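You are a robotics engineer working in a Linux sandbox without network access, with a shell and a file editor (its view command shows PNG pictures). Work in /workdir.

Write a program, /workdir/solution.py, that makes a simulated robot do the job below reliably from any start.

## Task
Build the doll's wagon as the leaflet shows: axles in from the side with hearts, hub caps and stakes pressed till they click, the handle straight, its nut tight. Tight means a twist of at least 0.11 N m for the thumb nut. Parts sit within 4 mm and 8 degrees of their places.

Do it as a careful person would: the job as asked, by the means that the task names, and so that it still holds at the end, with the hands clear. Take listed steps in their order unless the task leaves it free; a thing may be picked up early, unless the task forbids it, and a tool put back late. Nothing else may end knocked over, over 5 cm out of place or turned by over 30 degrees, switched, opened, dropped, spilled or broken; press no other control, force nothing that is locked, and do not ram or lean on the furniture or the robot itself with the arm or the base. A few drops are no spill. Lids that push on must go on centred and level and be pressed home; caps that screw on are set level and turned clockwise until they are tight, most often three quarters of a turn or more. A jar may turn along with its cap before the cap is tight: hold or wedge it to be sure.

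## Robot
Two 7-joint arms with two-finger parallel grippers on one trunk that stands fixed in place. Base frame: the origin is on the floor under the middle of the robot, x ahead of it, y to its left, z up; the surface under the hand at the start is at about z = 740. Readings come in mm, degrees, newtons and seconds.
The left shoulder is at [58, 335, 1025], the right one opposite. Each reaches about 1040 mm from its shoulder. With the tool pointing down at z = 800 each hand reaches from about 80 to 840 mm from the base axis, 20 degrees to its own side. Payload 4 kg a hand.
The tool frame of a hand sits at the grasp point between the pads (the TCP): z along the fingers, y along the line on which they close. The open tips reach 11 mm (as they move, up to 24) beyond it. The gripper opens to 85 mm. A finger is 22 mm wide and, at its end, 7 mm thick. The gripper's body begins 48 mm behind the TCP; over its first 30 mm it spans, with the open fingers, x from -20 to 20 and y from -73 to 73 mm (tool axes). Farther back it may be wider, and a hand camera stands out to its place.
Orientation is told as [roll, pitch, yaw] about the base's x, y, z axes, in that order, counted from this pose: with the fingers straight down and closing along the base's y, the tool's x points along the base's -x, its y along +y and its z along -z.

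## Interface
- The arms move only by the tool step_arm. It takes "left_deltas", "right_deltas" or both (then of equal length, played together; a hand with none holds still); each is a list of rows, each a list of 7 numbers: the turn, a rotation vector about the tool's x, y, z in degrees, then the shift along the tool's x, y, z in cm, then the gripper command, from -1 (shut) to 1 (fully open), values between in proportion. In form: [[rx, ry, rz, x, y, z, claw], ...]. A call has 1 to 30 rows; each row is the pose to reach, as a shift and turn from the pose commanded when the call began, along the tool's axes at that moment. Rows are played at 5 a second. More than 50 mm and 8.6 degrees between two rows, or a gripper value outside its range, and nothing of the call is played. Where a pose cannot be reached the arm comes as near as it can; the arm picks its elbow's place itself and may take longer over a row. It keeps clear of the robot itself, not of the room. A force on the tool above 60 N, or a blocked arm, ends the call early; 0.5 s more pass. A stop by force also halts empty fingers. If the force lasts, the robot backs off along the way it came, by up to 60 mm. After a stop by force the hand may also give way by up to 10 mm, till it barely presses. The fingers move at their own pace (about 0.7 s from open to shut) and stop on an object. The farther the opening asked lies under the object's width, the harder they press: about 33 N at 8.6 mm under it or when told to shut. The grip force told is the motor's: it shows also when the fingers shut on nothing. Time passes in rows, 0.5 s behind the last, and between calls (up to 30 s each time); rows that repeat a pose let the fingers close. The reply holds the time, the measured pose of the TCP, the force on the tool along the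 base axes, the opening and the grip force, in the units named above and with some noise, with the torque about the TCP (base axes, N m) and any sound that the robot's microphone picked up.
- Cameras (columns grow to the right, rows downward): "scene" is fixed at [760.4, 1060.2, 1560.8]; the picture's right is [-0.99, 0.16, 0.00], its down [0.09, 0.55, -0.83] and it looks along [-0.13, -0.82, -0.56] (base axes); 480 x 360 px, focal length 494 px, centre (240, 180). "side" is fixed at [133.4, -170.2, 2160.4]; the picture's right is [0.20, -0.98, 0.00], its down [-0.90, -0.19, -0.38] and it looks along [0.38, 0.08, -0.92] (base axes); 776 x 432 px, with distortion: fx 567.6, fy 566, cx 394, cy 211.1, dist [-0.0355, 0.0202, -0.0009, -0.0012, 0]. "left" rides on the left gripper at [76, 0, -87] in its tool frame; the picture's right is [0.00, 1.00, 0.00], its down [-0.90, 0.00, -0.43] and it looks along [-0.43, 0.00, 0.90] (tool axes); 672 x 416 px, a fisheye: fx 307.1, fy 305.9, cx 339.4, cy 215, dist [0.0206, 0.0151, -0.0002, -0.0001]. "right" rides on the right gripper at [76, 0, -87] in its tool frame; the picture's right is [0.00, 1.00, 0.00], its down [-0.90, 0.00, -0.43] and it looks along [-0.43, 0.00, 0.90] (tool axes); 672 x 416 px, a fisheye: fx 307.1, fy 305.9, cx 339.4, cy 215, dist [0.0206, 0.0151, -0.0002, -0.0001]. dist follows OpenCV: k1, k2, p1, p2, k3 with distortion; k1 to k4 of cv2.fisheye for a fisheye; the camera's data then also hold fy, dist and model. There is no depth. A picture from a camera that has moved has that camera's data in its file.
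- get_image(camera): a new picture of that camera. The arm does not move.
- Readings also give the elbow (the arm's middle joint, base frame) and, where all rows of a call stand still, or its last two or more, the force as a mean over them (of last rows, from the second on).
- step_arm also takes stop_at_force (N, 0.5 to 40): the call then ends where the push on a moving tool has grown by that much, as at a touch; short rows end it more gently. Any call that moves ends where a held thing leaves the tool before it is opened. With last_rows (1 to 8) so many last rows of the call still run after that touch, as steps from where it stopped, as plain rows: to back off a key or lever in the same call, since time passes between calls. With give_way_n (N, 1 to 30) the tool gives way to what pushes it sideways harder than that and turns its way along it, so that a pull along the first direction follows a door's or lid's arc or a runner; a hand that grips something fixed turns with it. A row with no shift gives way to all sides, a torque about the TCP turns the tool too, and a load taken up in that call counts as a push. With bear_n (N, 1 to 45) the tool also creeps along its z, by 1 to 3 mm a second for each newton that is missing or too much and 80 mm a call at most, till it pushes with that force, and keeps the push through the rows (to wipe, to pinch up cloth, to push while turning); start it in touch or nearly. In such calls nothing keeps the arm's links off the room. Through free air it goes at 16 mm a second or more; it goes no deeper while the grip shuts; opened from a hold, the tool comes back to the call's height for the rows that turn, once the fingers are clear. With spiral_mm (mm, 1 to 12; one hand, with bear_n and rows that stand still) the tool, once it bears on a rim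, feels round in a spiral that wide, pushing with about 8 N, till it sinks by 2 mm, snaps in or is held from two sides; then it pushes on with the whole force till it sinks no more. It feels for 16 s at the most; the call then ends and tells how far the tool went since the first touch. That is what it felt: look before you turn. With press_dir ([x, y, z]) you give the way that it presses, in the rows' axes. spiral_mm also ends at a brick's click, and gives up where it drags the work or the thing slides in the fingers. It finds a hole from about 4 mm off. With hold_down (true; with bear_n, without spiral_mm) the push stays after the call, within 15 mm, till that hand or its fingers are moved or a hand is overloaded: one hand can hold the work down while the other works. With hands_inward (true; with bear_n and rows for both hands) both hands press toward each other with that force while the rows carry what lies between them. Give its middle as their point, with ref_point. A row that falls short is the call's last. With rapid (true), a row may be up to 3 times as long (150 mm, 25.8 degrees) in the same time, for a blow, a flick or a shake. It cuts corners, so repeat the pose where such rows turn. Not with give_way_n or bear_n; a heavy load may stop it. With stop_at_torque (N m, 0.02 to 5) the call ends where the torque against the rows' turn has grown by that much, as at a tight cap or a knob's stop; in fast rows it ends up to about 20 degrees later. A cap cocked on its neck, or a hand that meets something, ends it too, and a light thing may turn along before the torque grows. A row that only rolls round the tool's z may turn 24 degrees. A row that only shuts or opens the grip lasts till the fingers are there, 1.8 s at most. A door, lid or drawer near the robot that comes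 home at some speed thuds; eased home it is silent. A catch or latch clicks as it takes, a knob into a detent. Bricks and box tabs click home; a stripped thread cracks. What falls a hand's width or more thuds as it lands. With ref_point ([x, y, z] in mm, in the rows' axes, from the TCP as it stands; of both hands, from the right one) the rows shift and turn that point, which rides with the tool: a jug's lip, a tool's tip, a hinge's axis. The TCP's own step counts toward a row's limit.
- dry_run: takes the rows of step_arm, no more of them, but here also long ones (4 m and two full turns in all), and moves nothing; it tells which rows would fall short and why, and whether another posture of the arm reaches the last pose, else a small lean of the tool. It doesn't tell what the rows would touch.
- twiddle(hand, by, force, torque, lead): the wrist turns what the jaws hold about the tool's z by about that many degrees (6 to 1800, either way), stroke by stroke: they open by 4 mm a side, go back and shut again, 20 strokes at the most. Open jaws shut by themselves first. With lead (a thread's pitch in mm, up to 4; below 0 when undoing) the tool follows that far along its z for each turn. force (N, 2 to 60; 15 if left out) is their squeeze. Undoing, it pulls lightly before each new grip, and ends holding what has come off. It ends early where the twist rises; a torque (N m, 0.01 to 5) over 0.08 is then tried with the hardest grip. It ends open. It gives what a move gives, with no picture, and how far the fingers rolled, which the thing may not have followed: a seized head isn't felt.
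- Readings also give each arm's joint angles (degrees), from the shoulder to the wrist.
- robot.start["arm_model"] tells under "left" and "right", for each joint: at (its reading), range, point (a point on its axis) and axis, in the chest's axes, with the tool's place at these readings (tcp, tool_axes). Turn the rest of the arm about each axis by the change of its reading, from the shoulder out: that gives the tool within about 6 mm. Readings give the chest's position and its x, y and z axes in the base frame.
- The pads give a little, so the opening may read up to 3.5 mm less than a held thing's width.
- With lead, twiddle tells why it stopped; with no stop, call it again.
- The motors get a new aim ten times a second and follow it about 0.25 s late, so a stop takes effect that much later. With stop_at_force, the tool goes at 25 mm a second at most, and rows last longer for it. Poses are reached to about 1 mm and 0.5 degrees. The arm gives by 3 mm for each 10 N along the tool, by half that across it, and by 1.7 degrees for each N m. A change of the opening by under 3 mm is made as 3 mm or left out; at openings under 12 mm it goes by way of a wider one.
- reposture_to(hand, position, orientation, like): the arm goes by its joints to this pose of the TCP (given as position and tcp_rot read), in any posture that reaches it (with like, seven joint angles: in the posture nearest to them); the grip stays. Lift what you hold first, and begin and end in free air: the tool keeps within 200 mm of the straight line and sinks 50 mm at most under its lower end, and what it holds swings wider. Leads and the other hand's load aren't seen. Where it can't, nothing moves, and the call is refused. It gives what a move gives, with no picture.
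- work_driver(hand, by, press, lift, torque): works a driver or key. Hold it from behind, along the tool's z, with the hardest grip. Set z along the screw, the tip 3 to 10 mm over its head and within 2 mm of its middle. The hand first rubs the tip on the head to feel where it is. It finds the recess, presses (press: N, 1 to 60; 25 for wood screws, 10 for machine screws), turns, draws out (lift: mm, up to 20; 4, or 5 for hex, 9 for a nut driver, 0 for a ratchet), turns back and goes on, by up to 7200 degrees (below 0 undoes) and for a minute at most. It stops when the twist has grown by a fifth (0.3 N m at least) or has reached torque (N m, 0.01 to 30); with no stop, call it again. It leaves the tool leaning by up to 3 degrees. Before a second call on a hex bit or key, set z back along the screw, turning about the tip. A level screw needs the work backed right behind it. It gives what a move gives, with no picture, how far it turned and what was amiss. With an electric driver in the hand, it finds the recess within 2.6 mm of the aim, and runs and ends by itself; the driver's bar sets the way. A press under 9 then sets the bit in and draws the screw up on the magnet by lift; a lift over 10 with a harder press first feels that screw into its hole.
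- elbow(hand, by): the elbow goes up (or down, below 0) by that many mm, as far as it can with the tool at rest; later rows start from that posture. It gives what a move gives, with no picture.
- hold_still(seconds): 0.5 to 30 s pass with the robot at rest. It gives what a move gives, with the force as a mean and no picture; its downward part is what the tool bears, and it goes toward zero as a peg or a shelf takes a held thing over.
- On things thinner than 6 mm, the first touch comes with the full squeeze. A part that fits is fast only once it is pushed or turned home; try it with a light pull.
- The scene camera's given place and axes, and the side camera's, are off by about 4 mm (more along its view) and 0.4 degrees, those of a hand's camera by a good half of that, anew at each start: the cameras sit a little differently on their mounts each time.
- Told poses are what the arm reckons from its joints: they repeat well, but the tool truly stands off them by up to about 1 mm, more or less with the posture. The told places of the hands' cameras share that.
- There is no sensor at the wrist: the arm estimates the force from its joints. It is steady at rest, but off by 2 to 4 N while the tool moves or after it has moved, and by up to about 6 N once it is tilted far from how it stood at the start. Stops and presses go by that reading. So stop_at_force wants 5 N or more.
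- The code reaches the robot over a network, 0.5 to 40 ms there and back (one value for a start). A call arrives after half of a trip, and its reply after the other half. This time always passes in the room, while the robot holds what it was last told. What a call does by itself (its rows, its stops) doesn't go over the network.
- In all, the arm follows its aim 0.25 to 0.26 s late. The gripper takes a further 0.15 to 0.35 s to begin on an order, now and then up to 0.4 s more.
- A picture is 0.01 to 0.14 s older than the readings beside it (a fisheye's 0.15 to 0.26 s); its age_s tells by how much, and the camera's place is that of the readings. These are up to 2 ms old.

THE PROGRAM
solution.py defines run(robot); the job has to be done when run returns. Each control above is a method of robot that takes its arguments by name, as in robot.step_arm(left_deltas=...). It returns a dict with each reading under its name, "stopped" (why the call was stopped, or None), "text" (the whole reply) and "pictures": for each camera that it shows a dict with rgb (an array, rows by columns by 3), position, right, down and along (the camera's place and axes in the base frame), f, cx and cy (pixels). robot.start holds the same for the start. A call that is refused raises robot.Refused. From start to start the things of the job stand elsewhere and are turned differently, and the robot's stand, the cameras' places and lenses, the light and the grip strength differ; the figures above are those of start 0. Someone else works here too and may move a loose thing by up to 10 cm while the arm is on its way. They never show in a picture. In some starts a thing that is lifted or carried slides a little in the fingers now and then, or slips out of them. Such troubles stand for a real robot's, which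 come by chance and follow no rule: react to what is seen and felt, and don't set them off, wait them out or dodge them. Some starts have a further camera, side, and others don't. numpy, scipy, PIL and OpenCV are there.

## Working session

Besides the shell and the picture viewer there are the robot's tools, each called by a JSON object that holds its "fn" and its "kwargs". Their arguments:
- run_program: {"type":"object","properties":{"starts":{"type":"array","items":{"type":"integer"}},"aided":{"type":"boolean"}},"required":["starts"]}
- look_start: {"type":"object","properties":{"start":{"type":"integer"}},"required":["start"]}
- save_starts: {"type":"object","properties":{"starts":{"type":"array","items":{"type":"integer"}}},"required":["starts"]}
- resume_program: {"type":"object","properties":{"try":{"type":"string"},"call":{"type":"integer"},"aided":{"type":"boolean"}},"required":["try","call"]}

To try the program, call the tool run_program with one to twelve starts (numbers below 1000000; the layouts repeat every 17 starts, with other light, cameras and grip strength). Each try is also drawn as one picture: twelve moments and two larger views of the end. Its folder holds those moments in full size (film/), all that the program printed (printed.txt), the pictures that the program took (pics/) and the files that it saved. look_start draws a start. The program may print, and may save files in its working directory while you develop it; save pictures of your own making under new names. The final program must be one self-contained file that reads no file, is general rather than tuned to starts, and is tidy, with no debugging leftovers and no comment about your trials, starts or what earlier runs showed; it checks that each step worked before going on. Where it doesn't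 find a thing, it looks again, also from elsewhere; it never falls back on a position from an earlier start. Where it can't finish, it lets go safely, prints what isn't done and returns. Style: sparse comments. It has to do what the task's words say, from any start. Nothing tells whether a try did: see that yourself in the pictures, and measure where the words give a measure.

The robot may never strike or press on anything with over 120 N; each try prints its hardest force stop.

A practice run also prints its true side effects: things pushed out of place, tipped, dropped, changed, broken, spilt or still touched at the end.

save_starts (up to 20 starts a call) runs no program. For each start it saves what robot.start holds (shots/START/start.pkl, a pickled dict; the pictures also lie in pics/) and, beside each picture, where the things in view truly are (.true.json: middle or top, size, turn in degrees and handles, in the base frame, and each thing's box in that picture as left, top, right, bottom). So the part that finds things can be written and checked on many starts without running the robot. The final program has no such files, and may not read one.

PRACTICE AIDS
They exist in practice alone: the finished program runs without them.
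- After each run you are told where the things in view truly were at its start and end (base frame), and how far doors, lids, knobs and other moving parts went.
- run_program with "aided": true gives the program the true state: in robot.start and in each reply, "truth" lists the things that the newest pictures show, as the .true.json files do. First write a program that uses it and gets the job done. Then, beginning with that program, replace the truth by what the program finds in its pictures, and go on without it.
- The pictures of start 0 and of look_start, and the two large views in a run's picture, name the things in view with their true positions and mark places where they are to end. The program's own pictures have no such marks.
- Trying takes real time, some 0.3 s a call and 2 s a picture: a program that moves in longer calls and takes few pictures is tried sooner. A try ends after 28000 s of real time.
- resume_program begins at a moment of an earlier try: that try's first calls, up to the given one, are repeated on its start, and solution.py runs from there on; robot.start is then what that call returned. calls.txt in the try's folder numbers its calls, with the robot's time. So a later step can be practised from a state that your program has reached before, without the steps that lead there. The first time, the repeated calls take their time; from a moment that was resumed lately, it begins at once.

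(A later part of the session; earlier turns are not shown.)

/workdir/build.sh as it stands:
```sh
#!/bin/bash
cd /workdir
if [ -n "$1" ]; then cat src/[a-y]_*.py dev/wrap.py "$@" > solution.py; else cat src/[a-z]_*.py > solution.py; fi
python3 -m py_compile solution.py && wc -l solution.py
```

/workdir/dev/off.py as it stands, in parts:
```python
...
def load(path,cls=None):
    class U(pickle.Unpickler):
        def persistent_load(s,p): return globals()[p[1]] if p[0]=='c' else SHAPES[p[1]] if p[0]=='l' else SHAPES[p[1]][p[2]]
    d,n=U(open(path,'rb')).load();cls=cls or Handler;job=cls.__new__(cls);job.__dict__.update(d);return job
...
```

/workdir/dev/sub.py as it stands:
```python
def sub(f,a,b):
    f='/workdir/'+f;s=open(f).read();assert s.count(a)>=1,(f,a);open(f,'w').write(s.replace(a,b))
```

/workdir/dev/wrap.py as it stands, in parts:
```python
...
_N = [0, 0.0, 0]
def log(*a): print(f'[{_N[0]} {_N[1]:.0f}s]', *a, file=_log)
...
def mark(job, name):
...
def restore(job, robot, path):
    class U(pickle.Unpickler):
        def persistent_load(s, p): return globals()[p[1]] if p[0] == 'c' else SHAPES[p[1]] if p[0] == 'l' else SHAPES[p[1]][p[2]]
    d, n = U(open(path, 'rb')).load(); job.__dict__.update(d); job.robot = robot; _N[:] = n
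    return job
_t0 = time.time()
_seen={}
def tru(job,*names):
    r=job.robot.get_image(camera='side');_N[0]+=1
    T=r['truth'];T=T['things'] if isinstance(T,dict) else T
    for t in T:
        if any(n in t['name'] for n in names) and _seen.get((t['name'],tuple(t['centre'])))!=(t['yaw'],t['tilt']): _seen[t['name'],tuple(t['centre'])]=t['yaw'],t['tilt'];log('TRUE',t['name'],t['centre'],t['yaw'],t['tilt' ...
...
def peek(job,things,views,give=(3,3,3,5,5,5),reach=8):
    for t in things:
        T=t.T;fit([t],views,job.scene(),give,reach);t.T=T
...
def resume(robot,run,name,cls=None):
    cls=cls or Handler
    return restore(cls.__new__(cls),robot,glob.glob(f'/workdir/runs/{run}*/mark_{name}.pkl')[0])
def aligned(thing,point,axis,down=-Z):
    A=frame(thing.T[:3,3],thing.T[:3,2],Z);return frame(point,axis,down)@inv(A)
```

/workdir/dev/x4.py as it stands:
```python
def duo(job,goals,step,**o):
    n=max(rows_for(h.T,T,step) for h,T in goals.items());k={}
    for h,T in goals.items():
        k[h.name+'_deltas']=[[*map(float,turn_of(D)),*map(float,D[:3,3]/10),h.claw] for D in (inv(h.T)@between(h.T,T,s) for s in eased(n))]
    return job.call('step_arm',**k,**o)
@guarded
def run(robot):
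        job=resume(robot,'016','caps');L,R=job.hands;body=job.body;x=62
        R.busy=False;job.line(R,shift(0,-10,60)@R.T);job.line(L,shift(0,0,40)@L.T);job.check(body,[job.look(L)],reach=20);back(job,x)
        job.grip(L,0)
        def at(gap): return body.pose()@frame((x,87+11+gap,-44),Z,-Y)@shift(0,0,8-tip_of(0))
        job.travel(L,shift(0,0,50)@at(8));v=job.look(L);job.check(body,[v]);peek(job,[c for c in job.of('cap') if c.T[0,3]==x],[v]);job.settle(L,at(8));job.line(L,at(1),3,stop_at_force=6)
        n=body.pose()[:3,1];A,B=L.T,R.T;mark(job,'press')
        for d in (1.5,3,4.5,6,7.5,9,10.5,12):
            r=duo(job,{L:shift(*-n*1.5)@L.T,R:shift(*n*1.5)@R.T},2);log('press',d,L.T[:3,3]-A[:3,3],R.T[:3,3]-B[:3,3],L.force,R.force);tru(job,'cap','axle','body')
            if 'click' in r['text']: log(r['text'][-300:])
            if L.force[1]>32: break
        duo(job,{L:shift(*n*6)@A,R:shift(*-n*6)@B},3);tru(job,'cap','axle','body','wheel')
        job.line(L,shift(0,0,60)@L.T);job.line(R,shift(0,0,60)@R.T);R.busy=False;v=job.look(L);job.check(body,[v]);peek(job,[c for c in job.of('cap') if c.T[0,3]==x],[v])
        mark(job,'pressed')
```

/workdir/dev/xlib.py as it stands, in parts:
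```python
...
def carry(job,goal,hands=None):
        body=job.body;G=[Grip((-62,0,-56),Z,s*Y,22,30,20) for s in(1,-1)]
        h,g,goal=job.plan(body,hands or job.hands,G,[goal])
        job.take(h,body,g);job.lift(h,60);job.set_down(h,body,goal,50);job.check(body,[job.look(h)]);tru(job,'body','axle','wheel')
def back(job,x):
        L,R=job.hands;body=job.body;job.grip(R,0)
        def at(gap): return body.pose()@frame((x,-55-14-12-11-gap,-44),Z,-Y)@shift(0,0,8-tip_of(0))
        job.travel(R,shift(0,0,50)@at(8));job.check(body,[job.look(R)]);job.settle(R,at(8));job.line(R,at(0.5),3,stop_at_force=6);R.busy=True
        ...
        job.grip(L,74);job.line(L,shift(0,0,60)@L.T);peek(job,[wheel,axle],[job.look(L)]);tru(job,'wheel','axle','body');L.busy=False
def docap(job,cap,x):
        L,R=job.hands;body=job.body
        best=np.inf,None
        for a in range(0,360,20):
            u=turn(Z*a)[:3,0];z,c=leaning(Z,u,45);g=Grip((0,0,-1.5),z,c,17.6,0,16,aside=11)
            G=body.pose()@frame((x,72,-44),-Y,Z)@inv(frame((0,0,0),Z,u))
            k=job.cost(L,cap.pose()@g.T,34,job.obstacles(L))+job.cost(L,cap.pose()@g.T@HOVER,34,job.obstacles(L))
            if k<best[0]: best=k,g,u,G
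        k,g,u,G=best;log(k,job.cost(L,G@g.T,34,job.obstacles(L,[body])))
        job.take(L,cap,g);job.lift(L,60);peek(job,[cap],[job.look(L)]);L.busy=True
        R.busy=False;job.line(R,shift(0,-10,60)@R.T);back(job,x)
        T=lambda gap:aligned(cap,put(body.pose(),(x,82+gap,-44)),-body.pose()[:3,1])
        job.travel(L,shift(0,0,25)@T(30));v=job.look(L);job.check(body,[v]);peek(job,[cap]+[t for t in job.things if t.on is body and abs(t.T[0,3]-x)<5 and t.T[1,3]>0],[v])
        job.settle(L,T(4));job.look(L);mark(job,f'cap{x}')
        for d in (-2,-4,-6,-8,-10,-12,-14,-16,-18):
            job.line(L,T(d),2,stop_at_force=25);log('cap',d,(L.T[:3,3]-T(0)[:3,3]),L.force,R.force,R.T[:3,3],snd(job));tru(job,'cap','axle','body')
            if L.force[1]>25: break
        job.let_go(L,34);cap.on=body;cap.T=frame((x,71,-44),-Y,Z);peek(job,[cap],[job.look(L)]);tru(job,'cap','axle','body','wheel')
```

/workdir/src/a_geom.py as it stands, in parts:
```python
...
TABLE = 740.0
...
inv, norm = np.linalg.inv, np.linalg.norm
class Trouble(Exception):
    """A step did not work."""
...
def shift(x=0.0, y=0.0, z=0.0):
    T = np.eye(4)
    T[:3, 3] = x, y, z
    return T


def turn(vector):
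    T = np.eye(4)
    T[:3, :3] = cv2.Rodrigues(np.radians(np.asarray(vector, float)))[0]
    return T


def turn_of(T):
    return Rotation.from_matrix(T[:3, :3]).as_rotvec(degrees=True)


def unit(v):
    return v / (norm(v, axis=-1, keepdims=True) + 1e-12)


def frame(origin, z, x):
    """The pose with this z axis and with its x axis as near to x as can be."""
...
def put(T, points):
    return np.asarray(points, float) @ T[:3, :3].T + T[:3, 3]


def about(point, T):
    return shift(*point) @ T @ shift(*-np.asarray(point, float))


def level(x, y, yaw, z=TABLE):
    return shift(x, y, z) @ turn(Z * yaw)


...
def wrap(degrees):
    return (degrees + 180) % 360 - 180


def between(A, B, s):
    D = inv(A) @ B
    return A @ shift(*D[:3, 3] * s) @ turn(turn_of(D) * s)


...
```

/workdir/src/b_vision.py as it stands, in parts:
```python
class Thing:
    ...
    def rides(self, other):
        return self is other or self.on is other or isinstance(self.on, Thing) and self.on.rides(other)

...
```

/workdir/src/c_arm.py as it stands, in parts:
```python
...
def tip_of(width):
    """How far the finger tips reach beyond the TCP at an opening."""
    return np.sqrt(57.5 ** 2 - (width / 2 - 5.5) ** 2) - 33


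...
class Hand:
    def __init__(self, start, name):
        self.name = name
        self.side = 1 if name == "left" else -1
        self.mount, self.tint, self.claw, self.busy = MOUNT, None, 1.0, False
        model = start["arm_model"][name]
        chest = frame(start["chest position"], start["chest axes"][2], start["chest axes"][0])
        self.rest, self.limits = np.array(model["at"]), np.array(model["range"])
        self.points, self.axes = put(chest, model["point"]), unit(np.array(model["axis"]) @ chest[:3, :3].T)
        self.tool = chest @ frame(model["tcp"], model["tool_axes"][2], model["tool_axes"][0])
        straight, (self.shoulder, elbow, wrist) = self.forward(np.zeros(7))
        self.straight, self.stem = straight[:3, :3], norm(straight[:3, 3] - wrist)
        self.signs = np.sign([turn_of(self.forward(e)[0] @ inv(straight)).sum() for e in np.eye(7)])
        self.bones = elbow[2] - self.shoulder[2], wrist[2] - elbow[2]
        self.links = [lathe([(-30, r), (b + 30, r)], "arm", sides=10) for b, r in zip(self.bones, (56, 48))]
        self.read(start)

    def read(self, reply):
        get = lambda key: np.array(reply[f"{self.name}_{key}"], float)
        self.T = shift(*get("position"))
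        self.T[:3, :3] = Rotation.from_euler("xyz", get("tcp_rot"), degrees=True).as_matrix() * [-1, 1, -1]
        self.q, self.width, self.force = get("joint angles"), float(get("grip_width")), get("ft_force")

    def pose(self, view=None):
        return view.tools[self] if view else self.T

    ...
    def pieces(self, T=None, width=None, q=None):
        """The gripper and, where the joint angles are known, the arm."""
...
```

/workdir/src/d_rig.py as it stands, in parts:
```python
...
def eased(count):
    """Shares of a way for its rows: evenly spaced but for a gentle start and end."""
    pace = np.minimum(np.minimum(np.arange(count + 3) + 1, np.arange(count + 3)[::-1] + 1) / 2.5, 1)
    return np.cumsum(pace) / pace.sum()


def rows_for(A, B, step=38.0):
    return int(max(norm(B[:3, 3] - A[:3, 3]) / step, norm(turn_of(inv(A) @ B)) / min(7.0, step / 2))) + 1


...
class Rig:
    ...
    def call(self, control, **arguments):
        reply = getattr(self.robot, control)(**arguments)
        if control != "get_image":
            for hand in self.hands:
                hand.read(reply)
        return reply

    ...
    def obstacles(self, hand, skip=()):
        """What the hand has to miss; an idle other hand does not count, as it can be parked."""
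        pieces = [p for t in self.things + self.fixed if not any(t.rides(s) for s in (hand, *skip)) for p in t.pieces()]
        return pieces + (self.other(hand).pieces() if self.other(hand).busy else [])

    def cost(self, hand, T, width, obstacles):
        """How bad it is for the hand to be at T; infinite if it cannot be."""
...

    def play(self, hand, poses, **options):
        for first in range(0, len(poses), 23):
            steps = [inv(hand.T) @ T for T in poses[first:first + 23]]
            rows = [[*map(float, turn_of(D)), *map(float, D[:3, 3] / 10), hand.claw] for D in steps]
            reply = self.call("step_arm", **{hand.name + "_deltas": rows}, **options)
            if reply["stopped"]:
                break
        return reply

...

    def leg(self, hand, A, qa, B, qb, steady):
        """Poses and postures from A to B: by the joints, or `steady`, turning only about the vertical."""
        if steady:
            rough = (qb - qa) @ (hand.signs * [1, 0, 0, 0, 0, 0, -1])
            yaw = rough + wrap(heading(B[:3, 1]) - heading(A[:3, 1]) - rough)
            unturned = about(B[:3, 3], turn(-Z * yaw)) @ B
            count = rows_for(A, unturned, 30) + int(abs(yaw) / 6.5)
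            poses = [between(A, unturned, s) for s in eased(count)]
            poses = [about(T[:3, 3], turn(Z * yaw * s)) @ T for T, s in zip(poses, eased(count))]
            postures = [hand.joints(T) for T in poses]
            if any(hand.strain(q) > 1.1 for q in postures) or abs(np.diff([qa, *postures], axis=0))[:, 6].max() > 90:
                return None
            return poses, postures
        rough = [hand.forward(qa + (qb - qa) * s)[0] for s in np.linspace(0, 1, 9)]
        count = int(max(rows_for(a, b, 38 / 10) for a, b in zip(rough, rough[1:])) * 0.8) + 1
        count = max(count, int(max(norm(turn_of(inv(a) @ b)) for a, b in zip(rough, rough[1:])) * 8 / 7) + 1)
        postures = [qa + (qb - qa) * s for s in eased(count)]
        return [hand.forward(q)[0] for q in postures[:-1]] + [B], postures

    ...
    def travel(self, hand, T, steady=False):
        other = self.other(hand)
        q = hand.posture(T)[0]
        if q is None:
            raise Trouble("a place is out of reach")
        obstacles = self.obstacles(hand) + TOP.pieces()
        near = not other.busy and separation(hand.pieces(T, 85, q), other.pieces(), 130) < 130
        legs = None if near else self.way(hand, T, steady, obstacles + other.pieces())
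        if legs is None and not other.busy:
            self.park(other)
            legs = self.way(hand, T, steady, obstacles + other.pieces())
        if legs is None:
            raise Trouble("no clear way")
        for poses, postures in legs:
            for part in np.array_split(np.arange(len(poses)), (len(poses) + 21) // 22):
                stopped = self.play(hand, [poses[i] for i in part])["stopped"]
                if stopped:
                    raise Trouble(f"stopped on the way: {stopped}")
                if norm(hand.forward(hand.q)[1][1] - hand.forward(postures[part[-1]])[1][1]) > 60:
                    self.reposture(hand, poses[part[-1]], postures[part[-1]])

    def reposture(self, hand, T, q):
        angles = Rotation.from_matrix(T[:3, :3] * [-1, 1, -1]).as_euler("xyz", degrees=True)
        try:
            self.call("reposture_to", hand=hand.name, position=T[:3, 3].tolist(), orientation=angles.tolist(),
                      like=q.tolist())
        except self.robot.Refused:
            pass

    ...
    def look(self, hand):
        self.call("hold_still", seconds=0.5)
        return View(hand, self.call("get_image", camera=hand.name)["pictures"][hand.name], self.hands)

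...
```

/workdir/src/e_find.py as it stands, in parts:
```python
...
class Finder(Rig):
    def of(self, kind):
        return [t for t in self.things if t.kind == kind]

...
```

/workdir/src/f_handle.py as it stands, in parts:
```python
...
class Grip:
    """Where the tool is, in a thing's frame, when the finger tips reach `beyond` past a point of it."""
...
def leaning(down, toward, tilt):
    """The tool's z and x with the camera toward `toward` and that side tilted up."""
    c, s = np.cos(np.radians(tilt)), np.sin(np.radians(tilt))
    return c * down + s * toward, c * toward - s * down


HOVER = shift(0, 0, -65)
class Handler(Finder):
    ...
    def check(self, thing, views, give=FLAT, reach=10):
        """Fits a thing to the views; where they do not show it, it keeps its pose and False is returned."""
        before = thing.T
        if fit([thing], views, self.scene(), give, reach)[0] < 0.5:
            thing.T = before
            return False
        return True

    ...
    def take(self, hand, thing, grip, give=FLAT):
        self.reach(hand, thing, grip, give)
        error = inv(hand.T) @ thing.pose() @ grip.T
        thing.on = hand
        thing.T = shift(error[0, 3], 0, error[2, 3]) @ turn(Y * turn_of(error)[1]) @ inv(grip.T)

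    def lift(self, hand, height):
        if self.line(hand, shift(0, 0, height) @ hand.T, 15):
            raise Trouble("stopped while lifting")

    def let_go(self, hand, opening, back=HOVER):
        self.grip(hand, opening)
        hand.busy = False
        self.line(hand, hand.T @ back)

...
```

{"fn": "run_program", "kwargs": {"starts": [0], "aided": true}}

```text
start 0: the program ran to its end; ended at 224 s after 143 calls; force stops 0; side effects: none; picture: runs/018_start0/film.png
truly, at the start (base frame, mm): doll wagon body middle [614.0, -65.0, 768.0], turned 93.0 degrees; wagon axle middle [657.0, 260.0, 761.0], turned -174.0 degrees; wagon wheel middle [468.0, 244.0, 774.0], turned -74.0 degrees; wagon wheel middle [491.0, 168.0, 774.0], turned -74.0 degrees; wagon axle middle [701.0, 264.0, 761.0], turned -174.0 degrees; wagon wheel middle [522.0, 260.0, 774.0], turned -74.0 degrees; wagon wheel middle [544.0, 183.0, 774.0], turned -74.0 degrees; long side rail middle [481.0, -10.0, 745.0], turned 82.0 degrees; short end rail middle [764.0, -351.0, 745.0], turned 170.0 degrees; long side rail middle [535.0, -422.0, 745.0], turned 41.0 degrees; short end rail middle [796.0, -465.0, 745.0], turned 66.0 degrees; wagon handle middle [627.0, -285.0, 744.0], turned -21.0 degrees; hub cap middle [792.0, 281.0, 746.0], turned -40.0 degrees; hub cap middle [789.0, 204.0, 746.0], turned 96.0 degrees; corner stake middle [659.0, 120.0, 748.0], turned -23.0 degrees; corner stake middle [495.0, -133.0, 748.0], turned -82.0 degrees
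truly, at the end (base frame, mm): doll wagon body middle [614.0, -65.0, 768.0], turned 93.0 degrees; wagon axle middle [657.0, 260.0, 761.0], turned -174.0 degrees; wagon wheel middle [468.0, 244.0, 774.0], turned -74.0 degrees; wagon wheel middle [491.0, 168.0, 774.0], turned -74.0 degrees; wagon axle middle [701.0, 264.0, 761.0], turned -174.0 degrees; wagon wheel middle [522.0, 260.0, 774.0], turned -74.0 degrees; wagon wheel middle [544.0, 183.0, 774.0], turned -74.0 degrees; long side rail middle [481.0, -10.0, 745.0], turned 82.0 degrees; short end rail middle [764.0, -351.0, 745.0], turned 170.0 degrees; long side rail middle [535.0, -422.0, 745.0], turned 41.0 degrees; short end rail middle [796.0, -465.0, 745.0], turned 66.0 degrees; wagon handle middle [627.0, -285.0, 744.0], turned -21.0 degrees; hub cap middle [792.0, 281.0, 746.0], turned -40.0 degrees; hub cap middle [789.0, 204.0, 746.0], turned 96.0 degrees; corner stake middle [659.0, 120.0, 748.0], turned -23.0 degrees; corner stake middle [495.0, -133.0, 748.0], turned -82.0 degrees
```

```bash
cd /workdir && python3 -c "
import numpy as np,glob
np.set_printoptions(precision=1,suppress=True,linewidth=200)
E=np.load(glob.glob('runs/018*/err.npy')[0]);print(E[:22])
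np.set_printoptions(precision=2)
for s in (30,5,1.5,0):
  for h in (0,1):
    A=E[h*35:h*35+35];A=A[A[:,0]==s];u=A[:,2:5]/(np.linalg.norm(A[:,2:5],axis=1)[:,None]+1e-9)
    print(s,h,'mean',A[:,5:8].mean(0),'sd',A[:,5:8].std(0),'along',(A[:,5:8]*u).sum(1).mean().round(2),'later',(A[:,8:11]-A[:,5:8]).std(0),'rot',A[:,11:].std(0))
"
```

```text
[[ 30.    0.    5.7  -6.   28.9   0.2  -0.7   0.1   0.1  -0.5  -0.4  -0.1  -0.    0. ]
 [ 30.    1.    3.1 -22.8   7.9  -0.4   0.    0.3  -0.4   0.    0.3  -0.1  -0.    0. ]
 [ 30.    0.   19.6  24.8 -23.    0.   -0.2   0.1  -0.1  -0.1   0.1  -0.1  -0.1   0.1]
 [  5.    1.   -4.5  -2.2   0.1  -0.2  -0.1  -0.3  -0.2  -0.1  -0.4  -0.1  -0.    0. ]
 [  5.    0.   -4.4  -0.4  -2.4  -0.1   0.2  -0.    0.1   0.1   0.1  -0.1  -0.    0. ]
 [  1.5   1.   -1.1  -0.8  -0.5   0.2   0.2   0.5   0.2   0.2   0.4  -0.1  -0.    0. ]
 [  0.    0.    0.    0.   -0.    0.2   0.2   0.4   0.2   0.2   0.4  -0.1  -0.    0. ]
 [ 30.    1.   20.8 -10.6   3.5  -0.1  -0.3   0.3  -0.   -0.3   0.5   0.    0.    0. ]
 [ 30.    0.   11.3   7.8 -23.3  -0.2  -0.3  -0.5  -0.2  -0.4  -0.1   0.    0.    0.1]
 [ 30.    1.  -41.4 -10.    8.9   0.2  -0.1  -0.2   0.2  -0.1  -0.3  -0.1  -0.    0. ]
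 [  5.    0.   -4.8  -1.   -0.8  -0.4  -0.2   0.5  -0.4  -0.1   0.4  -0.1  -0.    0. ]
 [  5.    1.    4.    1.6   2.6  -0.5   0.2   0.2  -0.4   0.2   0.3  -0.1  -0.    0. ]
 [  1.5   0.   -1.   -0.2   1.1   0.6   0.3   0.    0.5   0.3  -0.1  -0.1  -0.    0. ]
 [  0.    1.    0.    0.    0.    0.5   0.3  -0.1   0.5   0.3  -0.1  -0.1  -0.    0. ]
 [ 30.    0.   23.4  20.8   4.1   0.3  -0.7  -0.6   0.2  -0.7  -0.4  -0.1  -0.1   0.1]
 [ 30.    1.  -13.   17.5  21.7   0.5  -0.4   0.1   0.4  -0.4   0.   -0.1  -0.    0. ]
 [ 30.    0.   18.6  11.9  -3.9   0.1   0.5  -0.8  -0.1   0.3  -0.4   0.    0.    0.1]
 [  5.    1.   -4.4  -0.    2.4   0.3  -0.4  -0.1   0.3  -0.4  -0.2  -0.1  -0.    0. ]
 [  5.    0.   -4.6   1.4   1.5  -0.1  -0.2  -0.1  -0.1  -0.2  -0.1  -0.1  -0.    0. ]
 [  1.5   1.    0.7  -1.2  -0.7   0.3  -0.2  -0.5   0.3  -0.2  -0.3  -0.1  -0.    0. ]
 [  0.    0.   -0.   -0.    0.    0.3  -0.2  -0.4   0.3  -0.2  -0.3  -0.1  -0.    0. ]
 [ 30.    1.  -31.3   6.  -20.4   0.1   0.1  -0.2   0.1   0.1  -0.2  -0.1  -0.    0. ]]
30 0 mean [ 0.07 -0.05 -0.07] sd [0.23 0.38 0.32] along -0.01 later [0.1  0.11 0.24] rot [0.03 0.02 0.05]
30 1 mean [0.05 0.13 0.24] sd [0.32 0.22 0.23] along -0.17 later [0.14 0.07 0.14] rot [0.03 0.02 0.04]
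5 0 mean [-0.04 -0.05  0.15] sd [0.34 0.23 0.25] along -0.06 later [0.07 0.05 0.1 ] rot [0. 0. 0.]
5 1 mean [ 0.14 -0.12  0.21] sd [0.3  0.15 0.18] along 0.01 later [0.07 0.07 0.09] rot [0. 0. 0.]
1.5 0 mean [ 0.32 -0.06 -0.1 ] sd [0.15 0.34 0.34] along -0.23 later [0.04 0.   0.12] rot [0. 0. 0.]
1.5 1 mean [ 0.37 -0.03 -0.04] sd [0.29 0.24 0.16] along 0.08 later [0.06 0.06 0.09] rot [0. 0. 0.]
0 0 mean [ 0.3  -0.06 -0.16] sd [0.12 0.34 0.29] along 0.0 later [0.   0.   0.04] rot [0. 0. 0.]
0 1 mean [ 0.35 -0.03 -0.02] sd [0.26 0.24 0.12] along 0.0 later [0.04 0.05 0.  ] rot [0. 0. 0.]
```

```bash
cd /workdir && python3 - <<'EOF'
exec(open('/workdir/dev/sub.py').read())
s=open('src/d_rig.py').read()
i=s.index('    def play(');j=s.index('    def leg(')
s=s[:i]+'''    def play(self, paths, **options):
        """Moves each hand through its poses; returns why they stopped short, if they did."""
        for first in range(0, len(next(iter(paths.values()))), 28):
            parts = {hand: [hand.aim] + poses[first:first + 28] for hand, poses in paths.items()}
            rows = {f"{hand.name}_deltas": [[*map(float, turn_of(D)), *map(float, D[:3, 3] / 10), hand.claw]
                                            for D in inv(hand.aim) @ part[1:]] for hand, part in parts.items()}
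            reply = self.call("step_arm", **rows, **options)
            touched = "force on the tool changed" in (reply["stopped"] or "")
            for hand, part in parts.items():
                if touched:
                    fine = [between(A, B, s) for A, B in zip(part, part[1:]) for s in np.linspace(0, 1, 12)]
                    hand.aim = min(fine, key=lambda T: norm(T[:3, 3] - hand.T[:3, 3]))
                elif reply["stopped"] or f"{hand.name} hand out of reach" in reply["text"]:
                    hand.aim = hand.T
                else:
                    hand.aim = part[-1]
            if reply["stopped"]:
                return reply["stopped"]
        return None

    def line(self, hand, T, step=25.0, **options):
        return self.play({hand: [between(hand.aim, T, s) for s in eased(rows_for(hand.aim, T, step))]}, **options)

    def settle(self, hand, T):
        if self.line(hand, T, 20):
            raise Trouble("the arm was stopped")

    def grip(self, hand, width):
        hand.claw = float(np.clip(width / 42.5 - 1, -1, 1))
        self.play({hand: [hand.aim] * 3})

'''+s[j:]
s=s.replace('''stopped = self.play(hand, [poses[i] for i in part])["stopped"]''','''stopped = self.play({hand: [poses[i] for i in part]})''')
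s=s.replace('''                    self.reposture(hand, poses[part[-1]], postures[part[-1]])
''','''                    self.reposture(hand, poses[part[-1]], postures[part[-1]])
                hand.aim = between(hand.aim, hand.T, 1 if norm(hand.aim[:3, 3] - hand.T[:3, 3]) > 1.3 else 0.3)
''')
s=s.replace('''                      like=q.tolist())
''','''                      like=q.tolist())
            hand.aim = T
''')
open('src/d_rig.py','w').write(s)
sub('src/c_arm.py',"        self.read(start)\n","        self.read(start)\n        self.aim = self.T\n")
sub('src/f_handle.py',"shift(0, 0, height) @ hand.T","shift(0, 0, height) @ hand.aim")
sub('src/f_handle.py',"hand.T @ back","hand.aim @ back")
sub('dev/wrap.py',"job.robot = robot; _N[:] = n\n","job.robot = robot; _N[:] = n\n    for h in job.hands: h.aim = getattr(h, 'aim', h.T)\n")
s=open('dev/xlib.py').read();s=s[:s.index('def docap')]
open('dev/xlib.py','w').write(s+'''
def duo(job,goals,step,**o):
    n=max(rows_for(h.aim,T,step) for h,T in goals.items())
    return job.play({h:[between(h.aim,T,s) for s in eased(n)] for h,T in goals.items()},**o)
def docap(job,cap,x):
        L,R=job.hands;body=job.body
        best=np.inf,None
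        for a in range(0,360,20):
            u=turn(Z*a)[:3,0];z,c=leaning(Z,u,45);g=Grip((0,0,-1.5),z,c,17.6,0,16,aside=11)
            k=job.cost(L,cap.pose()@g.T,34,job.obstacles(L))+job.cost(L,cap.pose()@g.T@HOVER,34,job.obstacles(L))
            if k<best[0]: best=k,g
        k,g=best;back(job,x)
        job.take(L,cap,g);job.lift(L,60);peek(job,[cap],[job.look(L)]);L.busy=True
        T=lambda gap:aligned(cap,put(body.pose(),(x,82+gap,-44)),-body.pose()[:3,1])
        job.travel(L,shift(0,0,25)@T(30));v=job.look(L);job.check(body,[v]);peek(job,[cap]+[t for t in job.things if t.on is body and abs(t.T[0,3]-x)<5 and t.T[1,3]>0],[v])
        job.settle(L,T(4));log('seat',job.line(L,T(-13),1.5,stop_at_force=5),L.T[:3,3]-T(0)[:3,3]);tru(job,'cap','axle','body')
        job.let_go(L,34);cap.on=body;cap.T=frame((x,73,-44),-Y,Z);peek(job,[cap],[job.look(L)])
        job.grip(L,0)
        def at(gap): return body.pose()@frame((x,87+11+gap,-44),Z,-Y)@shift(0,0,8-tip_of(0))
        job.travel(L,shift(0,0,50)@at(8));job.settle(L,at(8));job.line(L,at(0),3,stop_at_force=6)
        n=body.pose()[:3,1];A,B=L.aim,R.aim
        for d in (8,10,12,14,16,18,20):
            duo(job,{L:shift(*-n*d)@A,R:shift(*n*d)@B},2);log('press',d,L.T[:3,3]-A[:3,3],R.T[:3,3]-B[:3,3],L.force,R.force,job.reply.get('heard'))
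            if job.reply.get('heard'): break
        duo(job,{L:shift(*n*7)@A,R:shift(*-n*7)@B},3);tru(job,'cap','axle','body','wheel')
        job.lift(L,60);job.lift(R,60);R.busy=False;v=job.look(L);job.check(body,[v]);peek(job,[cap],[v])
''')
open('dev/x4.py','w').write('''@guarded
def run(robot):
        job=resume(robot,'015','wheels');L,R=job.hands;body=job.body
        R.busy=False;job.line(R,shift(0,-10,60)@R.T)
        for c,x in zip(job.of('cap'),(62,-62)): docap(job,c,x)
        mark(job,'caps')
        carry(job,level(520,-190,90)@turn(X*180));mark(job,'C')
''')
EOF
./build.sh dev/xlib.py dev/x4.py
```

```text
1145 solution.py
```

{"fn": "resume_program", "kwargs": {"try": "015_start0", "call": 375, "aided": true}}

```text
start 0: the program ran to its end; ended at 808 s after 113 calls; force stops 0; side effects: none; picture: runs/019_start0/film.png
truly, at the start (base frame, mm): doll wagon body middle [614.0, -65.0, 768.0], turned 93.0 degrees; wagon axle middle [657.0, 260.0, 761.0], turned -174.0 degrees; wagon wheel middle [468.0, 244.0, 774.0], turned -74.0 degrees; wagon wheel middle [491.0, 168.0, 774.0], turned -74.0 degrees; wagon axle middle [701.0, 264.0, 761.0], turned -174.0 degrees; wagon wheel middle [522.0, 260.0, 774.0], turned -74.0 degrees; wagon wheel middle [544.0, 183.0, 774.0], turned -74.0 degrees; long side rail middle [481.0, -10.0, 745.0], turned 82.0 degrees; short end rail middle [764.0, -351.0, 745.0], turned 170.0 degrees; long side rail middle [535.0, -422.0, 745.0], turned 41.0 degrees; short end rail middle [796.0, -465.0, 745.0], turned 66.0 degrees; wagon handle middle [627.0, -285.0, 744.0], turned -21.0 degrees; hub cap middle [792.0, 281.0, 746.0], turned -40.0 degrees; hub cap middle [789.0, 204.0, 746.0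], turned 96.0 degrees; corner stake middle [659.0, 120.0, 748.0], turned -23.0 degrees; corner stake middle [495.0, -133.0, 748.0], turned -82.0 degrees
truly, at the end (base frame, mm): doll wagon body middle [521.0, -155.0, 772.0], turned 90.0 degrees; wagon axle middle [520.0, -252.0, 789.0], turned -79.0 degrees; wagon wheel middle [458.0, -129.0, 782.0], turned -90.0 degrees; wagon wheel middle [458.0, -251.0, 784.0], turned -91.0 degrees; wagon axle middle [521.0, -128.0, 787.0], turned -78.0 degrees; wagon wheel middle [584.0, -128.0, 790.0], turned -90.0 degrees; wagon wheel middle [583.0, -252.0, 792.0], turned -91.0 degrees; long side rail middle [300.0, -20.0, 745.0], turned 90.0 degrees; short end rail middle [764.0, -351.0, 745.0], turned 170.0 degrees; long side rail middle [535.0, -422.0, 745.0], turned 41.0 degrees; short end rail middle [796.0, -465.0, 745.0], turned 66.0 degrees; wagon handle middle [627.0, -285.0, 745.0], turned -21.0 degrees; hub cap middle [599.0, -252.0, 793.0], turned 81.0 degrees; hub cap middle [599.0, -128.0, 791.0], turned 114.0 degrees; corner stake middle [659.0, 120.0, 748.0], turned -23.0 degrees; corner stake middle [350.0, 67.0, 748.0], turned 179.0 degrees
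```

```bash
cd /workdir && ./lg 019 . 200| grep -v '774.0\]' | grep -E -v 'step_|repos'; ./lg 019 'left the|heard' 200 | head
```

```text
[381 627s] fit#78 body on - q=0.78 moved [ 0.3 -1.6 -0. ] [ 0. -0. -0.] at [ 463.8 -152.7 767.9]
[387 638s] fit#79 cap on - q=0.87 moved [-0.5 0.4 -0. ] [-0. -0. -1.4] at [788.7 204.4 746.3]
[394 647s] fit#80 cap on left q=0.97 moved [-0.6 0.3 0.3] [0.5 0.3 0.2] at [788.4 204.2 805.8]
[398 656s] fit#81 body on - q=0.89 moved [-1. 3.4 -0. ] [ 0. -0. -0.1] at [ 462.8 -149.3 767.9]
[398 656s] fit#82 cap on left q=0.88 moved [-0.2 0.2 -0.6] [ 0.2 -1.3 0.1] at [436.7 -33.9 808.9]
[398 656s] fit#83 wheel on body q=0.95 moved [-1. -1.8 0.1] [-2.8 0.6 -0.9] at [437.4 -89.3 781.9]
[398 656s] fit#84 axle on body q=0.47 moved [-0.2 -0. 0. ] [-0. -0. 0.5] at [ 437. -149.1 784. ]
[400 661s] seat None [ -0.1 -11.5 -0.1]
[401 661s] TRUE doll wagon body [463.0, -152.0, 768.0] -179.0 180
[401 661s] TRUE wagon axle [562.0, -151.0, 783.0] 1.0 90
[401 661s] TRUE wagon axle [437.0, -154.0, 784.0] 2.0 90
[401 661s] TRUE hub cap [792.0, 281.0, 746.0] -40.0 0
[401 661s] TRUE hub cap [436.0, -73.0, 784.0] -178.0 90
[405 665s] fit#85 cap on body q=1.00 moved [-0.8 0.3 0.9] [-1.1 0.3 1. ] at [437. -69.8 783.1]
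[411 679s] press 8 [ 0.8 -2.3 0.3] [-0.2 2.1 0.2] [-0.7 10.3 3.6] [ 0.6 -12.2 0.5] None
[412 681s] press 10 [ 1.1 -2.4 0.3] [-0.2 2.2 0.2] [-1.7 12.3 4.4] [ -0.4 -15.7 2.9] None
[413 682s] press 12 [ 1.3 -2.7 0.2] [-0.2 2.3 0.2] [-2.2 15.1 5.3] [ 0.4 -19.8 3. ] None
[414 684s] press 14 [ 1.6 -2.6 0.2] [-0.4 2.6 0.2] [-2.4 18.1 6. ] [ 0.5 -21.1 3.5] None
[415 685s] press 16 [ 1.7 -3.1 0.4] [-0.5 3. 0.4] [-2.9 20.2 6.9] [ 0.2 -24.5 3.9] snap
[417 688s] TRUE doll wagon body [463.0, -151.0, 768.0] -180.0 180
[417 688s] TRUE wagon wheel [438.0, -213.0, 782.0] 1.0 90
[417 688s] TRUE wagon wheel [562.0, -213.0, 782.0] 1.0 90
[417 688s] TRUE wagon axle [437.0, -151.0, 783.0] 1.0 90
[417 688s] TRUE wagon wheel [436.0, -87.0, 782.0] 1.0 90
[417 688s] TRUE wagon wheel [561.0, -88.0, 782.0] 1.0 90
[417 688s] TRUE hub cap [436.0, -72.0, 783.0] -179.0 90
[421 693s] fit#86 body on - q=0.85 moved [ 0.7 -1.4 -0. ] [ 0. -0. 0.1] at [ 463.5 -150.7 767.9]
[421 693s] fit#87 cap on body q=0.86 moved [ 0.5 -0.7 0.4] [ 0.6 0. -0.3] at [436.3 -72.2 783.6]
[426 702s] fit#88 body on - q=0.48 moved [-1. -0.6 -0. ] [-0. -0. -0.3] at [ 462.5 -151.3 767.9]
[432 712s] fit#89 cap on - q=1.00 moved [-0.4 0.5 -0. ] [-0. -0. 1.4] at [791.7 281.3 746.3]
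[439 722s] fit#90 cap on left q=1.00 moved [0. 0.5 0.4] [0.9 0.4 0.8] at [790.9 281.6 805.5]
[443 730s] fit#91 body on - q=0.75 moved [ 0.9 1.6 -0. ] [ 0. -0. -0.3] at [ 464.4 -149.1 767.9]
[443 730s] fit#92 cap on left q=0.93 moved [ 0.4 0.2 -0.2] [-0.5 -1.3 -0.2] at [559.8 -31.4 809.3]
[443 730s] fit#93 wheel on body q=0.93 moved [ 0.8 -0.7 0.1] [-3. -0.3 -1.6] at [561.3 -87.5 781.9]
[443 730s] fit#94 axle on body q=0.40 moved [ 0.2 -0. 0.1] [ 0.2 -0. -0.7] at [ 562.2 -148.4 783.9]
[445 735s] seat None [ 0.8 -10.5 -0.7]
[446 735s] TRUE doll wagon body [464.0, -151.0, 768.0] -180.0 180
[446 735s] TRUE wagon axle [562.0, -151.0, 783.0] 0.0 90
[446 735s] TRUE wagon axle [438.0, -151.0, 783.0] 1.0 90
[446 735s] TRUE hub cap [563.0, -71.0, 783.0] 180.0 90
[446 735s] TRUE hub cap [437.0, -72.0, 783.0] -179.0 90
[450 740s] fit#95 cap on body q=1.00 moved [0.6 1.1 1.7] [-0.4 -0. -0.1] at [561.5 -68.3 782.3]
[456 754s] press 8 [ 1.4 -1.1 -0.3] [-0.1 0.7 0.6] [-0.7 9.6 2.6] [ -1.3 -11.3 1. ] None
[457 756s] press 10 [ 1.5 -1.2 -0.3] [0.2 0.7 0.6] [-1.3 12.2 3.6] [ -1.6 -13.8 1.4] None
[458 757s] press 12 [ 1.5 -1.3 -0.3] [-0. 0.8 0.7] [-1.8 14.7 4.4] [ -0.9 -16.6 1.2] None
[459 758s] press 14 [ 2.6 -1.7 -0.3] [-0.1 0.8 0.7] [-2.9 17.5 5.2] [ -1.2 -18.9 1.8] None
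[460 760s] press 16 [ 3. -2.6 -0.1] [0.2 1. 0.7] [-2.8 19.1 5. ] [ -1.6 -21.1 2.2] snap
[462 763s] TRUE doll wagon body [465.0, -150.0, 768.0] -180.0 180
[462 763s] TRUE wagon axle [562.0, -149.0, 783.0] 0.0 90
[462 763s] TRUE wagon wheel [439.0, -212.0, 782.0] 1.0 90
[462 763s] TRUE wagon wheel [562.0, -211.0, 782.0] 0.0 90
[462 763s] TRUE wagon axle [439.0, -149.0, 783.0] 1.0 90
[462 763s] TRUE wagon wheel [438.0, -86.0, 782.0] 1.0 90
[462 763s] TRUE wagon wheel [562.0, -86.0, 782.0] 0.0 90
[462 763s] TRUE hub cap [562.0, -70.0, 783.0] -180.0 90
[462 763s] TRUE hub cap [438.0, -71.0, 783.0] -179.0 90
[466 768s] fit#96 body on - q=0.87 moved [ 0.1 -0.1 0. ] [-0. -0. -0.] at [ 464.5 -149.3 767.9]
[466 768s] fit#97 cap on body q=0.90 moved [ 0.6 -0.7 0.7] [0.9 0.1 0.2] at [561.7 -70.3 783.3]
[466 768s] MARK caps real 75
[474 786s] fit#98 body on - q=0.81 moved [ 0.8 -0.5 -0. ] [-0. -0. -0.3] at [ 465.2 -149.8 767.9]
[487 808s] fit#99 body on - q=0.48 moved [0.1 0.5 0. ] [ 0. 0. -0.3] at [ 520.1 -153.5 767.9]
[488 808s] TRUE doll wagon body [521.0, -155.0, 772.0] 90.0 177
[488 808s] TRUE wagon axle [520.0, -252.0, 789.0] -79.0 87
[488 808s] TRUE wagon wheel [458.0, -129.0, 782.0] -90.0 87
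[488 808s] TRUE wagon wheel [458.0, -251.0, 784.0] -91.0 87
[488 808s] TRUE wagon axle [521.0, -128.0, 787.0] -78.0 87
[488 808s] TRUE wagon wheel [584.0, -128.0, 790.0] -90.0 87
[488 808s] TRUE wagon wheel [583.0, -252.0, 792.0] -91.0 87
[488 808s] MARK C real 94
[415 685s] step_ l 5 [437.8 -54.6 800.6] w 0.0 F [-2.9 20.2 6.9] {'heard': 'snap'} 
[460 760s] step_ l 5 [565.1 -53.4 800.1] w 0.0 F [-2.8 19.1 5. ] {'heard': 'snap'} 
```

```bash
cd /workdir && cat >> dev/xlib.py <<'EOF'
def flip(job):
        L,R=job.hands;body=job.body;P=np.array([158,0,-35.])
        g=Grip(P,*leaning(Z,-X,60),24,12,20);job.take(L,body,g)
        W0=body.pose();d=unit(W0[:3,0]*[1,1,0]);p=put(W0,P);axis=np.cross(d,Z)
        pts=np.vstack([put(inv(W0)@T,s.corners) for t in job.things if t.rides(body) for s,T in t.pieces()])
        def rest(W,up=0): return shift(0,0,TABLE+up-put(W,pts)[:,2].min())@W
        G=inv(W0)@L.aim
        up=[rest(about(p,turn(axis*e))@W0,1.5)@G for e in 90*eased(24)];log(job.play({L:up}));tru(job,'body')
        job.lift(L,70);tru(job,'body')
        Wv=about(p,turn(axis*90))@W0;p2=p-d*110
        W=lambda e:shift(*-d*110)@about(p,turn(Z*180)@turn(axis*e))@W0
        job.travel(L,rest(W(90),70)@G,steady=True);tru(job,'body');peek(job,[body],[job.look(L)],(3,3,3,8,8,8),15)
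        job.line(L,rest(W(90),8)@G);log('down',job.line(L,rest(W(90),-1)@G,2,stop_at_force=6),L.force);tru(job,'body');mark(job,'stand')
        poses=[]
        for e in 90+25*eased(8): poses.append(shift(*d*258*np.sin(np.radians(e-90)))@rest(W(e))@G)
        log(job.play({L:poses},stop_at_force=15),L.force);tru(job,'body')
        T0=L.aim;q0=put(T0@inv(G),P);poses=[]
        for s in eased(26):
            h=put(rest(W(115+65*s)),P)[2];poses.append(shift(0,0,h-q0[2])@about(q0,turn(axis*10*s))@T0)
        for part in (poses[:10],poses[10:20],poses[20:]): log(job.play({L:part}),L.force,L.width);tru(job,'body')
        body.on=None;body.T=shift(*d*109)@rest(W(180));job.let_go(L,50);job.check(body,[job.look(L)],reach=20);tru(job,'body','wheel')
EOF
cat > dev/x4.py <<'EOF'
@guarded
def run(robot):
        job=resume(robot,'019','caps');L,R=job.hands;body=job.body
        carry(job,level(480,-170,90)@turn(X*180));mark(job,'C');flip(job);mark(job,'up')
EOF
./build.sh dev/xlib.py dev/x4.py
```

```text
1163 solution.py
```

{"fn": "resume_program", "kwargs": {"try": "019_start0", "call": 466, "aided": true}}

```text
start 0: the program ran to its end; ended at 835 s after 36 calls; force stops 0; side effects: wg bed is still touched; picture: runs/020_start0/film.png
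truly, at the start (base frame, mm): doll wagon body middle [614.0, -65.0, 768.0], turned 93.0 degrees; wagon axle middle [657.0, 260.0, 761.0], turned -174.0 degrees; wagon wheel middle [468.0, 244.0, 774.0], turned -74.0 degrees; wagon wheel middle [491.0, 168.0, 774.0], turned -74.0 degrees; wagon axle middle [701.0, 264.0, 761.0], turned -174.0 degrees; wagon wheel middle [522.0, 260.0, 774.0], turned -74.0 degrees; wagon wheel middle [544.0, 183.0, 774.0], turned -74.0 degrees; long side rail middle [481.0, -10.0, 745.0], turned 82.0 degrees; short end rail middle [764.0, -351.0, 745.0], turned 170.0 degrees; long side rail middle [535.0, -422.0, 745.0], turned 41.0 degrees; short end rail middle [796.0, -465.0, 745.0], turned 66.0 degrees; wagon handle middle [627.0, -285.0, 744.0], turned -21.0 degrees; hub cap middle [792.0, 281.0, 746.0], turned -40.0 degrees; hub cap middle [789.0, 204.0, 746.0], turned 96.0 degrees; corner stake middle [659.0, 120.0, 748.0], turned -23.0 degrees; corner stake middle [495.0, -133.0, 748.0], turned -82.0 degrees
truly, at the end (base frame, mm): doll wagon body middle [480.0, -4.0, 912.0], turned -177.0 degrees; wagon axle middle [481.0, -19.0, 813.0], turned 90.0 degrees; wagon wheel middle [418.0, -19.0, 936.0], turned -89.0 degrees; wagon wheel middle [419.0, -19.0, 812.0], turned -89.0 degrees; wagon axle middle [480.0, -19.0, 937.0], turned 90.0 degrees; wagon wheel middle [543.0, -19.0, 937.0], turned -89.0 degrees; wagon wheel middle [544.0, -19.0, 813.0], turned -89.0 degrees; long side rail middle [300.0, -20.0, 745.0], turned 90.0 degrees; short end rail middle [764.0, -351.0, 745.0], turned 170.0 degrees; long side rail middle [535.0, -422.0, 745.0], turned 41.0 degrees; short end rail middle [796.0, -465.0, 745.0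], turned 66.0 degrees; wagon handle middle [627.0, -285.0, 744.0], turned -21.0 degrees; hub cap middle [560.0, -19.0, 814.0], turned 90.0 degrees; hub cap middle [559.0, -19.0, 938.0], turned -90.0 degrees; corner stake middle [659.0, 120.0, 748.0], turned -23.0 degrees; corner stake middle [350.0, 67.0, 748.0], turned 179.0 degrees
ile "solution.py", line 1163, in run
    carry(job,level(480,-170,90)@turn(X*180));mark(job,'C');flip(job);mark(job,'up')
                                                            ~~~~^^^^^
  File "solution.py", line 1150, in flip
    job.travel(L,rest(W(90),70)@G,steady=True);tru(job,'body');peek(job,[body],[job.look(L)],(3,3,3,8,8,8),15)
    ~~~~~~~~~~^^^^^^^^^^^^^^^^^^^^^^^^^^^^^^^^
  File "solution.py", line 764, in travel
    raise Trouble("no clear way")
<run_path>.Trouble: no clear way
```

```bash
cd /workdir && ./lg 020 . 200| sed -n '/MARK C/,$p'
```

```text
[488 809s] MARK C real 90
[489 811s] step_ l 3 [400.4 360.2 999.8] w 55.3 F [-0.3 0.8 0. ] 
[490 815s] step_ l 19 [480.3 54.7 812.8] w 55.3 F [-1.9 2.9 -0.8] 
[491 817s] repos l 0 [480. 53.8 813.9] w 55.3 F [-0.9 1.1 -0.4] 
[493 818s] fit#100 body on - q=0.83 moved [ 0.1 0.9 -0. ] [ 0. -0. 0.3] at [ 480.3 -133.4 767.9]
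[494 820s] step_ l 3 [479.9 54. 813.7] w 44.0 F [-1. 1.1 -0.3] 
[495 821s] step_ l 5 [479.4 29.7 798.8] w 44.0 F [-1.8 3.9 -0.2] 
[496 823s] step_ l 7 [479.3 -0.4 781.1] w 44.0 F [-0.5 3.6 -0.1] {'stop_at_force': 12} 
[497 825s] step_ l 3 [479.5 -0.3 781.2] w 24.0 F [-0.2 3.3 -0.2] 
[498 831s] step_ l 27 [ 479.9 -17.2 1009.3] w 24.0 F [ 0.7 -0.4 -2.3] 
[498 831s] None
[499 831s] TRUE doll wagon body [479.0, -3.0, 876.0] -81.0 90
[500 832s] step_ l 8 [ 479.5 -17.7 1045.6] w 24.0 F [ 0.9 0.3 -3.6] {'left hand out of reach, approached as far as the arm can': 'row 5 (row 5: joint 6 at its end (1 is at the shoulder); short by 10.0
[501 832s] TRUE doll wagon body [480.0, -4.0, 912.0] -176.0 90
[502 835s] step_ r 10 [ 399.7 -360.2 1000.3] w 50.3 F [0.7 0. 0.2] 
[502 835s] Traceback (most recent call last):
 File "solution.py", line 1053, in run
 try: f(robot)
 ~^^^^^^^
 File "solution.py", line 1163, in run
 carry(job,level(480,-170,90)@turn(X*180));mark(job,'C');flip(job);mark(job,'up')
 ~~~~^^^^^
 File "solution.py", line 1150, in flip
 job.travel(L,rest(W(90),70)@G,steady=True);tru(job,'body');peek(job,[body],[job.look(L)],(3,3,3,8,8,8),15)
 ~~~~~~~~~~^^^^^^^^^^^^^^^^^^^^^^^^^^^^^^^^
 File "solution.py", line 764, in travel
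 raise Trouble("no clear way")
<run_path>.Trouble: no clear way
```

```bash
cd /workdir && python3 - <<'EOF'
exec(open('/workdir/dev/sub.py').read())
sub('dev/xlib.py',"for e in 90*eased(24)]","for e in 68*eased(18)]")
sub('dev/xlib.py',"job.lift(L,70);tru(job,'body')","job.lift(L,40);tru(job,'body')")
sub('dev/xlib.py',"job.travel(L,rest(W(90),70)@G,steady=True);tru","job.travel(L,rest(W(68),40)@G,steady=True);tru(job,'body');job.line(L,rest(W(90),30)@G);tru")
sub('dev/x4.py',"'019','caps'","'020','C'")
sub('dev/x4.py',"carry(job,level(480,-170,90)@turn(X*180));mark(job,'C');","")
EOF
./build.sh dev/xlib.py dev/x4.py
```

```text
1163 solution.py
```

{"fn": "resume_program", "kwargs": {"try": "020_start0", "call": 488, "aided": true}}

```text
start 0: the program ran to its end; ended at 868 s after 38 calls; force stops 0; side effects: none; picture: runs/021_start0/film.png
truly, at the start (base frame, mm): doll wagon body middle [614.0, -65.0, 768.0], turned 93.0 degrees; wagon axle middle [657.0, 260.0, 761.0], turned -174.0 degrees; wagon wheel middle [468.0, 244.0, 774.0], turned -74.0 degrees; wagon wheel middle [491.0, 168.0, 774.0], turned -74.0 degrees; wagon axle middle [701.0, 264.0, 761.0], turned -174.0 degrees; wagon wheel middle [522.0, 260.0, 774.0], turned -74.0 degrees; wagon wheel middle [544.0, 183.0, 774.0], turned -74.0 degrees; long side rail middle [481.0, -10.0, 745.0], turned 82.0 degrees; short end rail middle [764.0, -351.0, 745.0], turned 170.0 degrees; long side rail middle [535.0, -422.0, 745.0], turned 41.0 degrees; short end rail middle [796.0, -465.0, 745.0], turned 66.0 degrees; wagon handle middle [627.0, -285.0, 744.0], turned -21.0 degrees; hub cap middle [792.0, 281.0, 746.0], turned -40.0 degrees; hub cap middle [789.0, 204.0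, 746.0], turned 96.0 degrees; corner stake middle [659.0, 120.0, 748.0], turned -23.0 degrees; corner stake middle [495.0, -133.0, 748.0], turned -82.0 degrees
truly, at the end (base frame, mm): doll wagon body middle [481.0, -127.0, 782.0], turned 90.0 degrees; wagon axle middle [482.0, -225.0, 767.0], turned 91.0 degrees; wagon wheel middle [543.0, -101.0, 768.0], turned -90.0 degrees; wagon wheel middle [545.0, -225.0, 768.0], turned -90.0 degrees; wagon axle middle [481.0, -101.0, 767.0], turned 90.0 degrees; wagon wheel middle [417.0, -100.0, 768.0], turned -90.0 degrees; wagon wheel middle [417.0, -226.0, 768.0], turned -90.0 degrees; long side rail middle [300.0, -20.0, 745.0], turned 90.0 degrees; short end rail middle [764.0, -351.0, 745.0], turned 170.0 degrees; long side rail middle [535.0, -422.0, 745.0], turned 41.0 degrees; short end rail middle [796.0, -465.0, 745.0], turned 66.0 degrees; wagon handle middle [627.0, -285.0, 744.0], turned -21.0 degrees; hub cap middle [403.0, -226.0, 767.0], turned 91.0 degrees; hub cap middle [402.0, -101.0, 767.0], turned -90.0 degrees; corner stake middle [659.0, 120.0, 748.0], turned -23.0 degrees; corner stake middle [350.0, 67.0, 748.0], turned 179.0 degrees
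```

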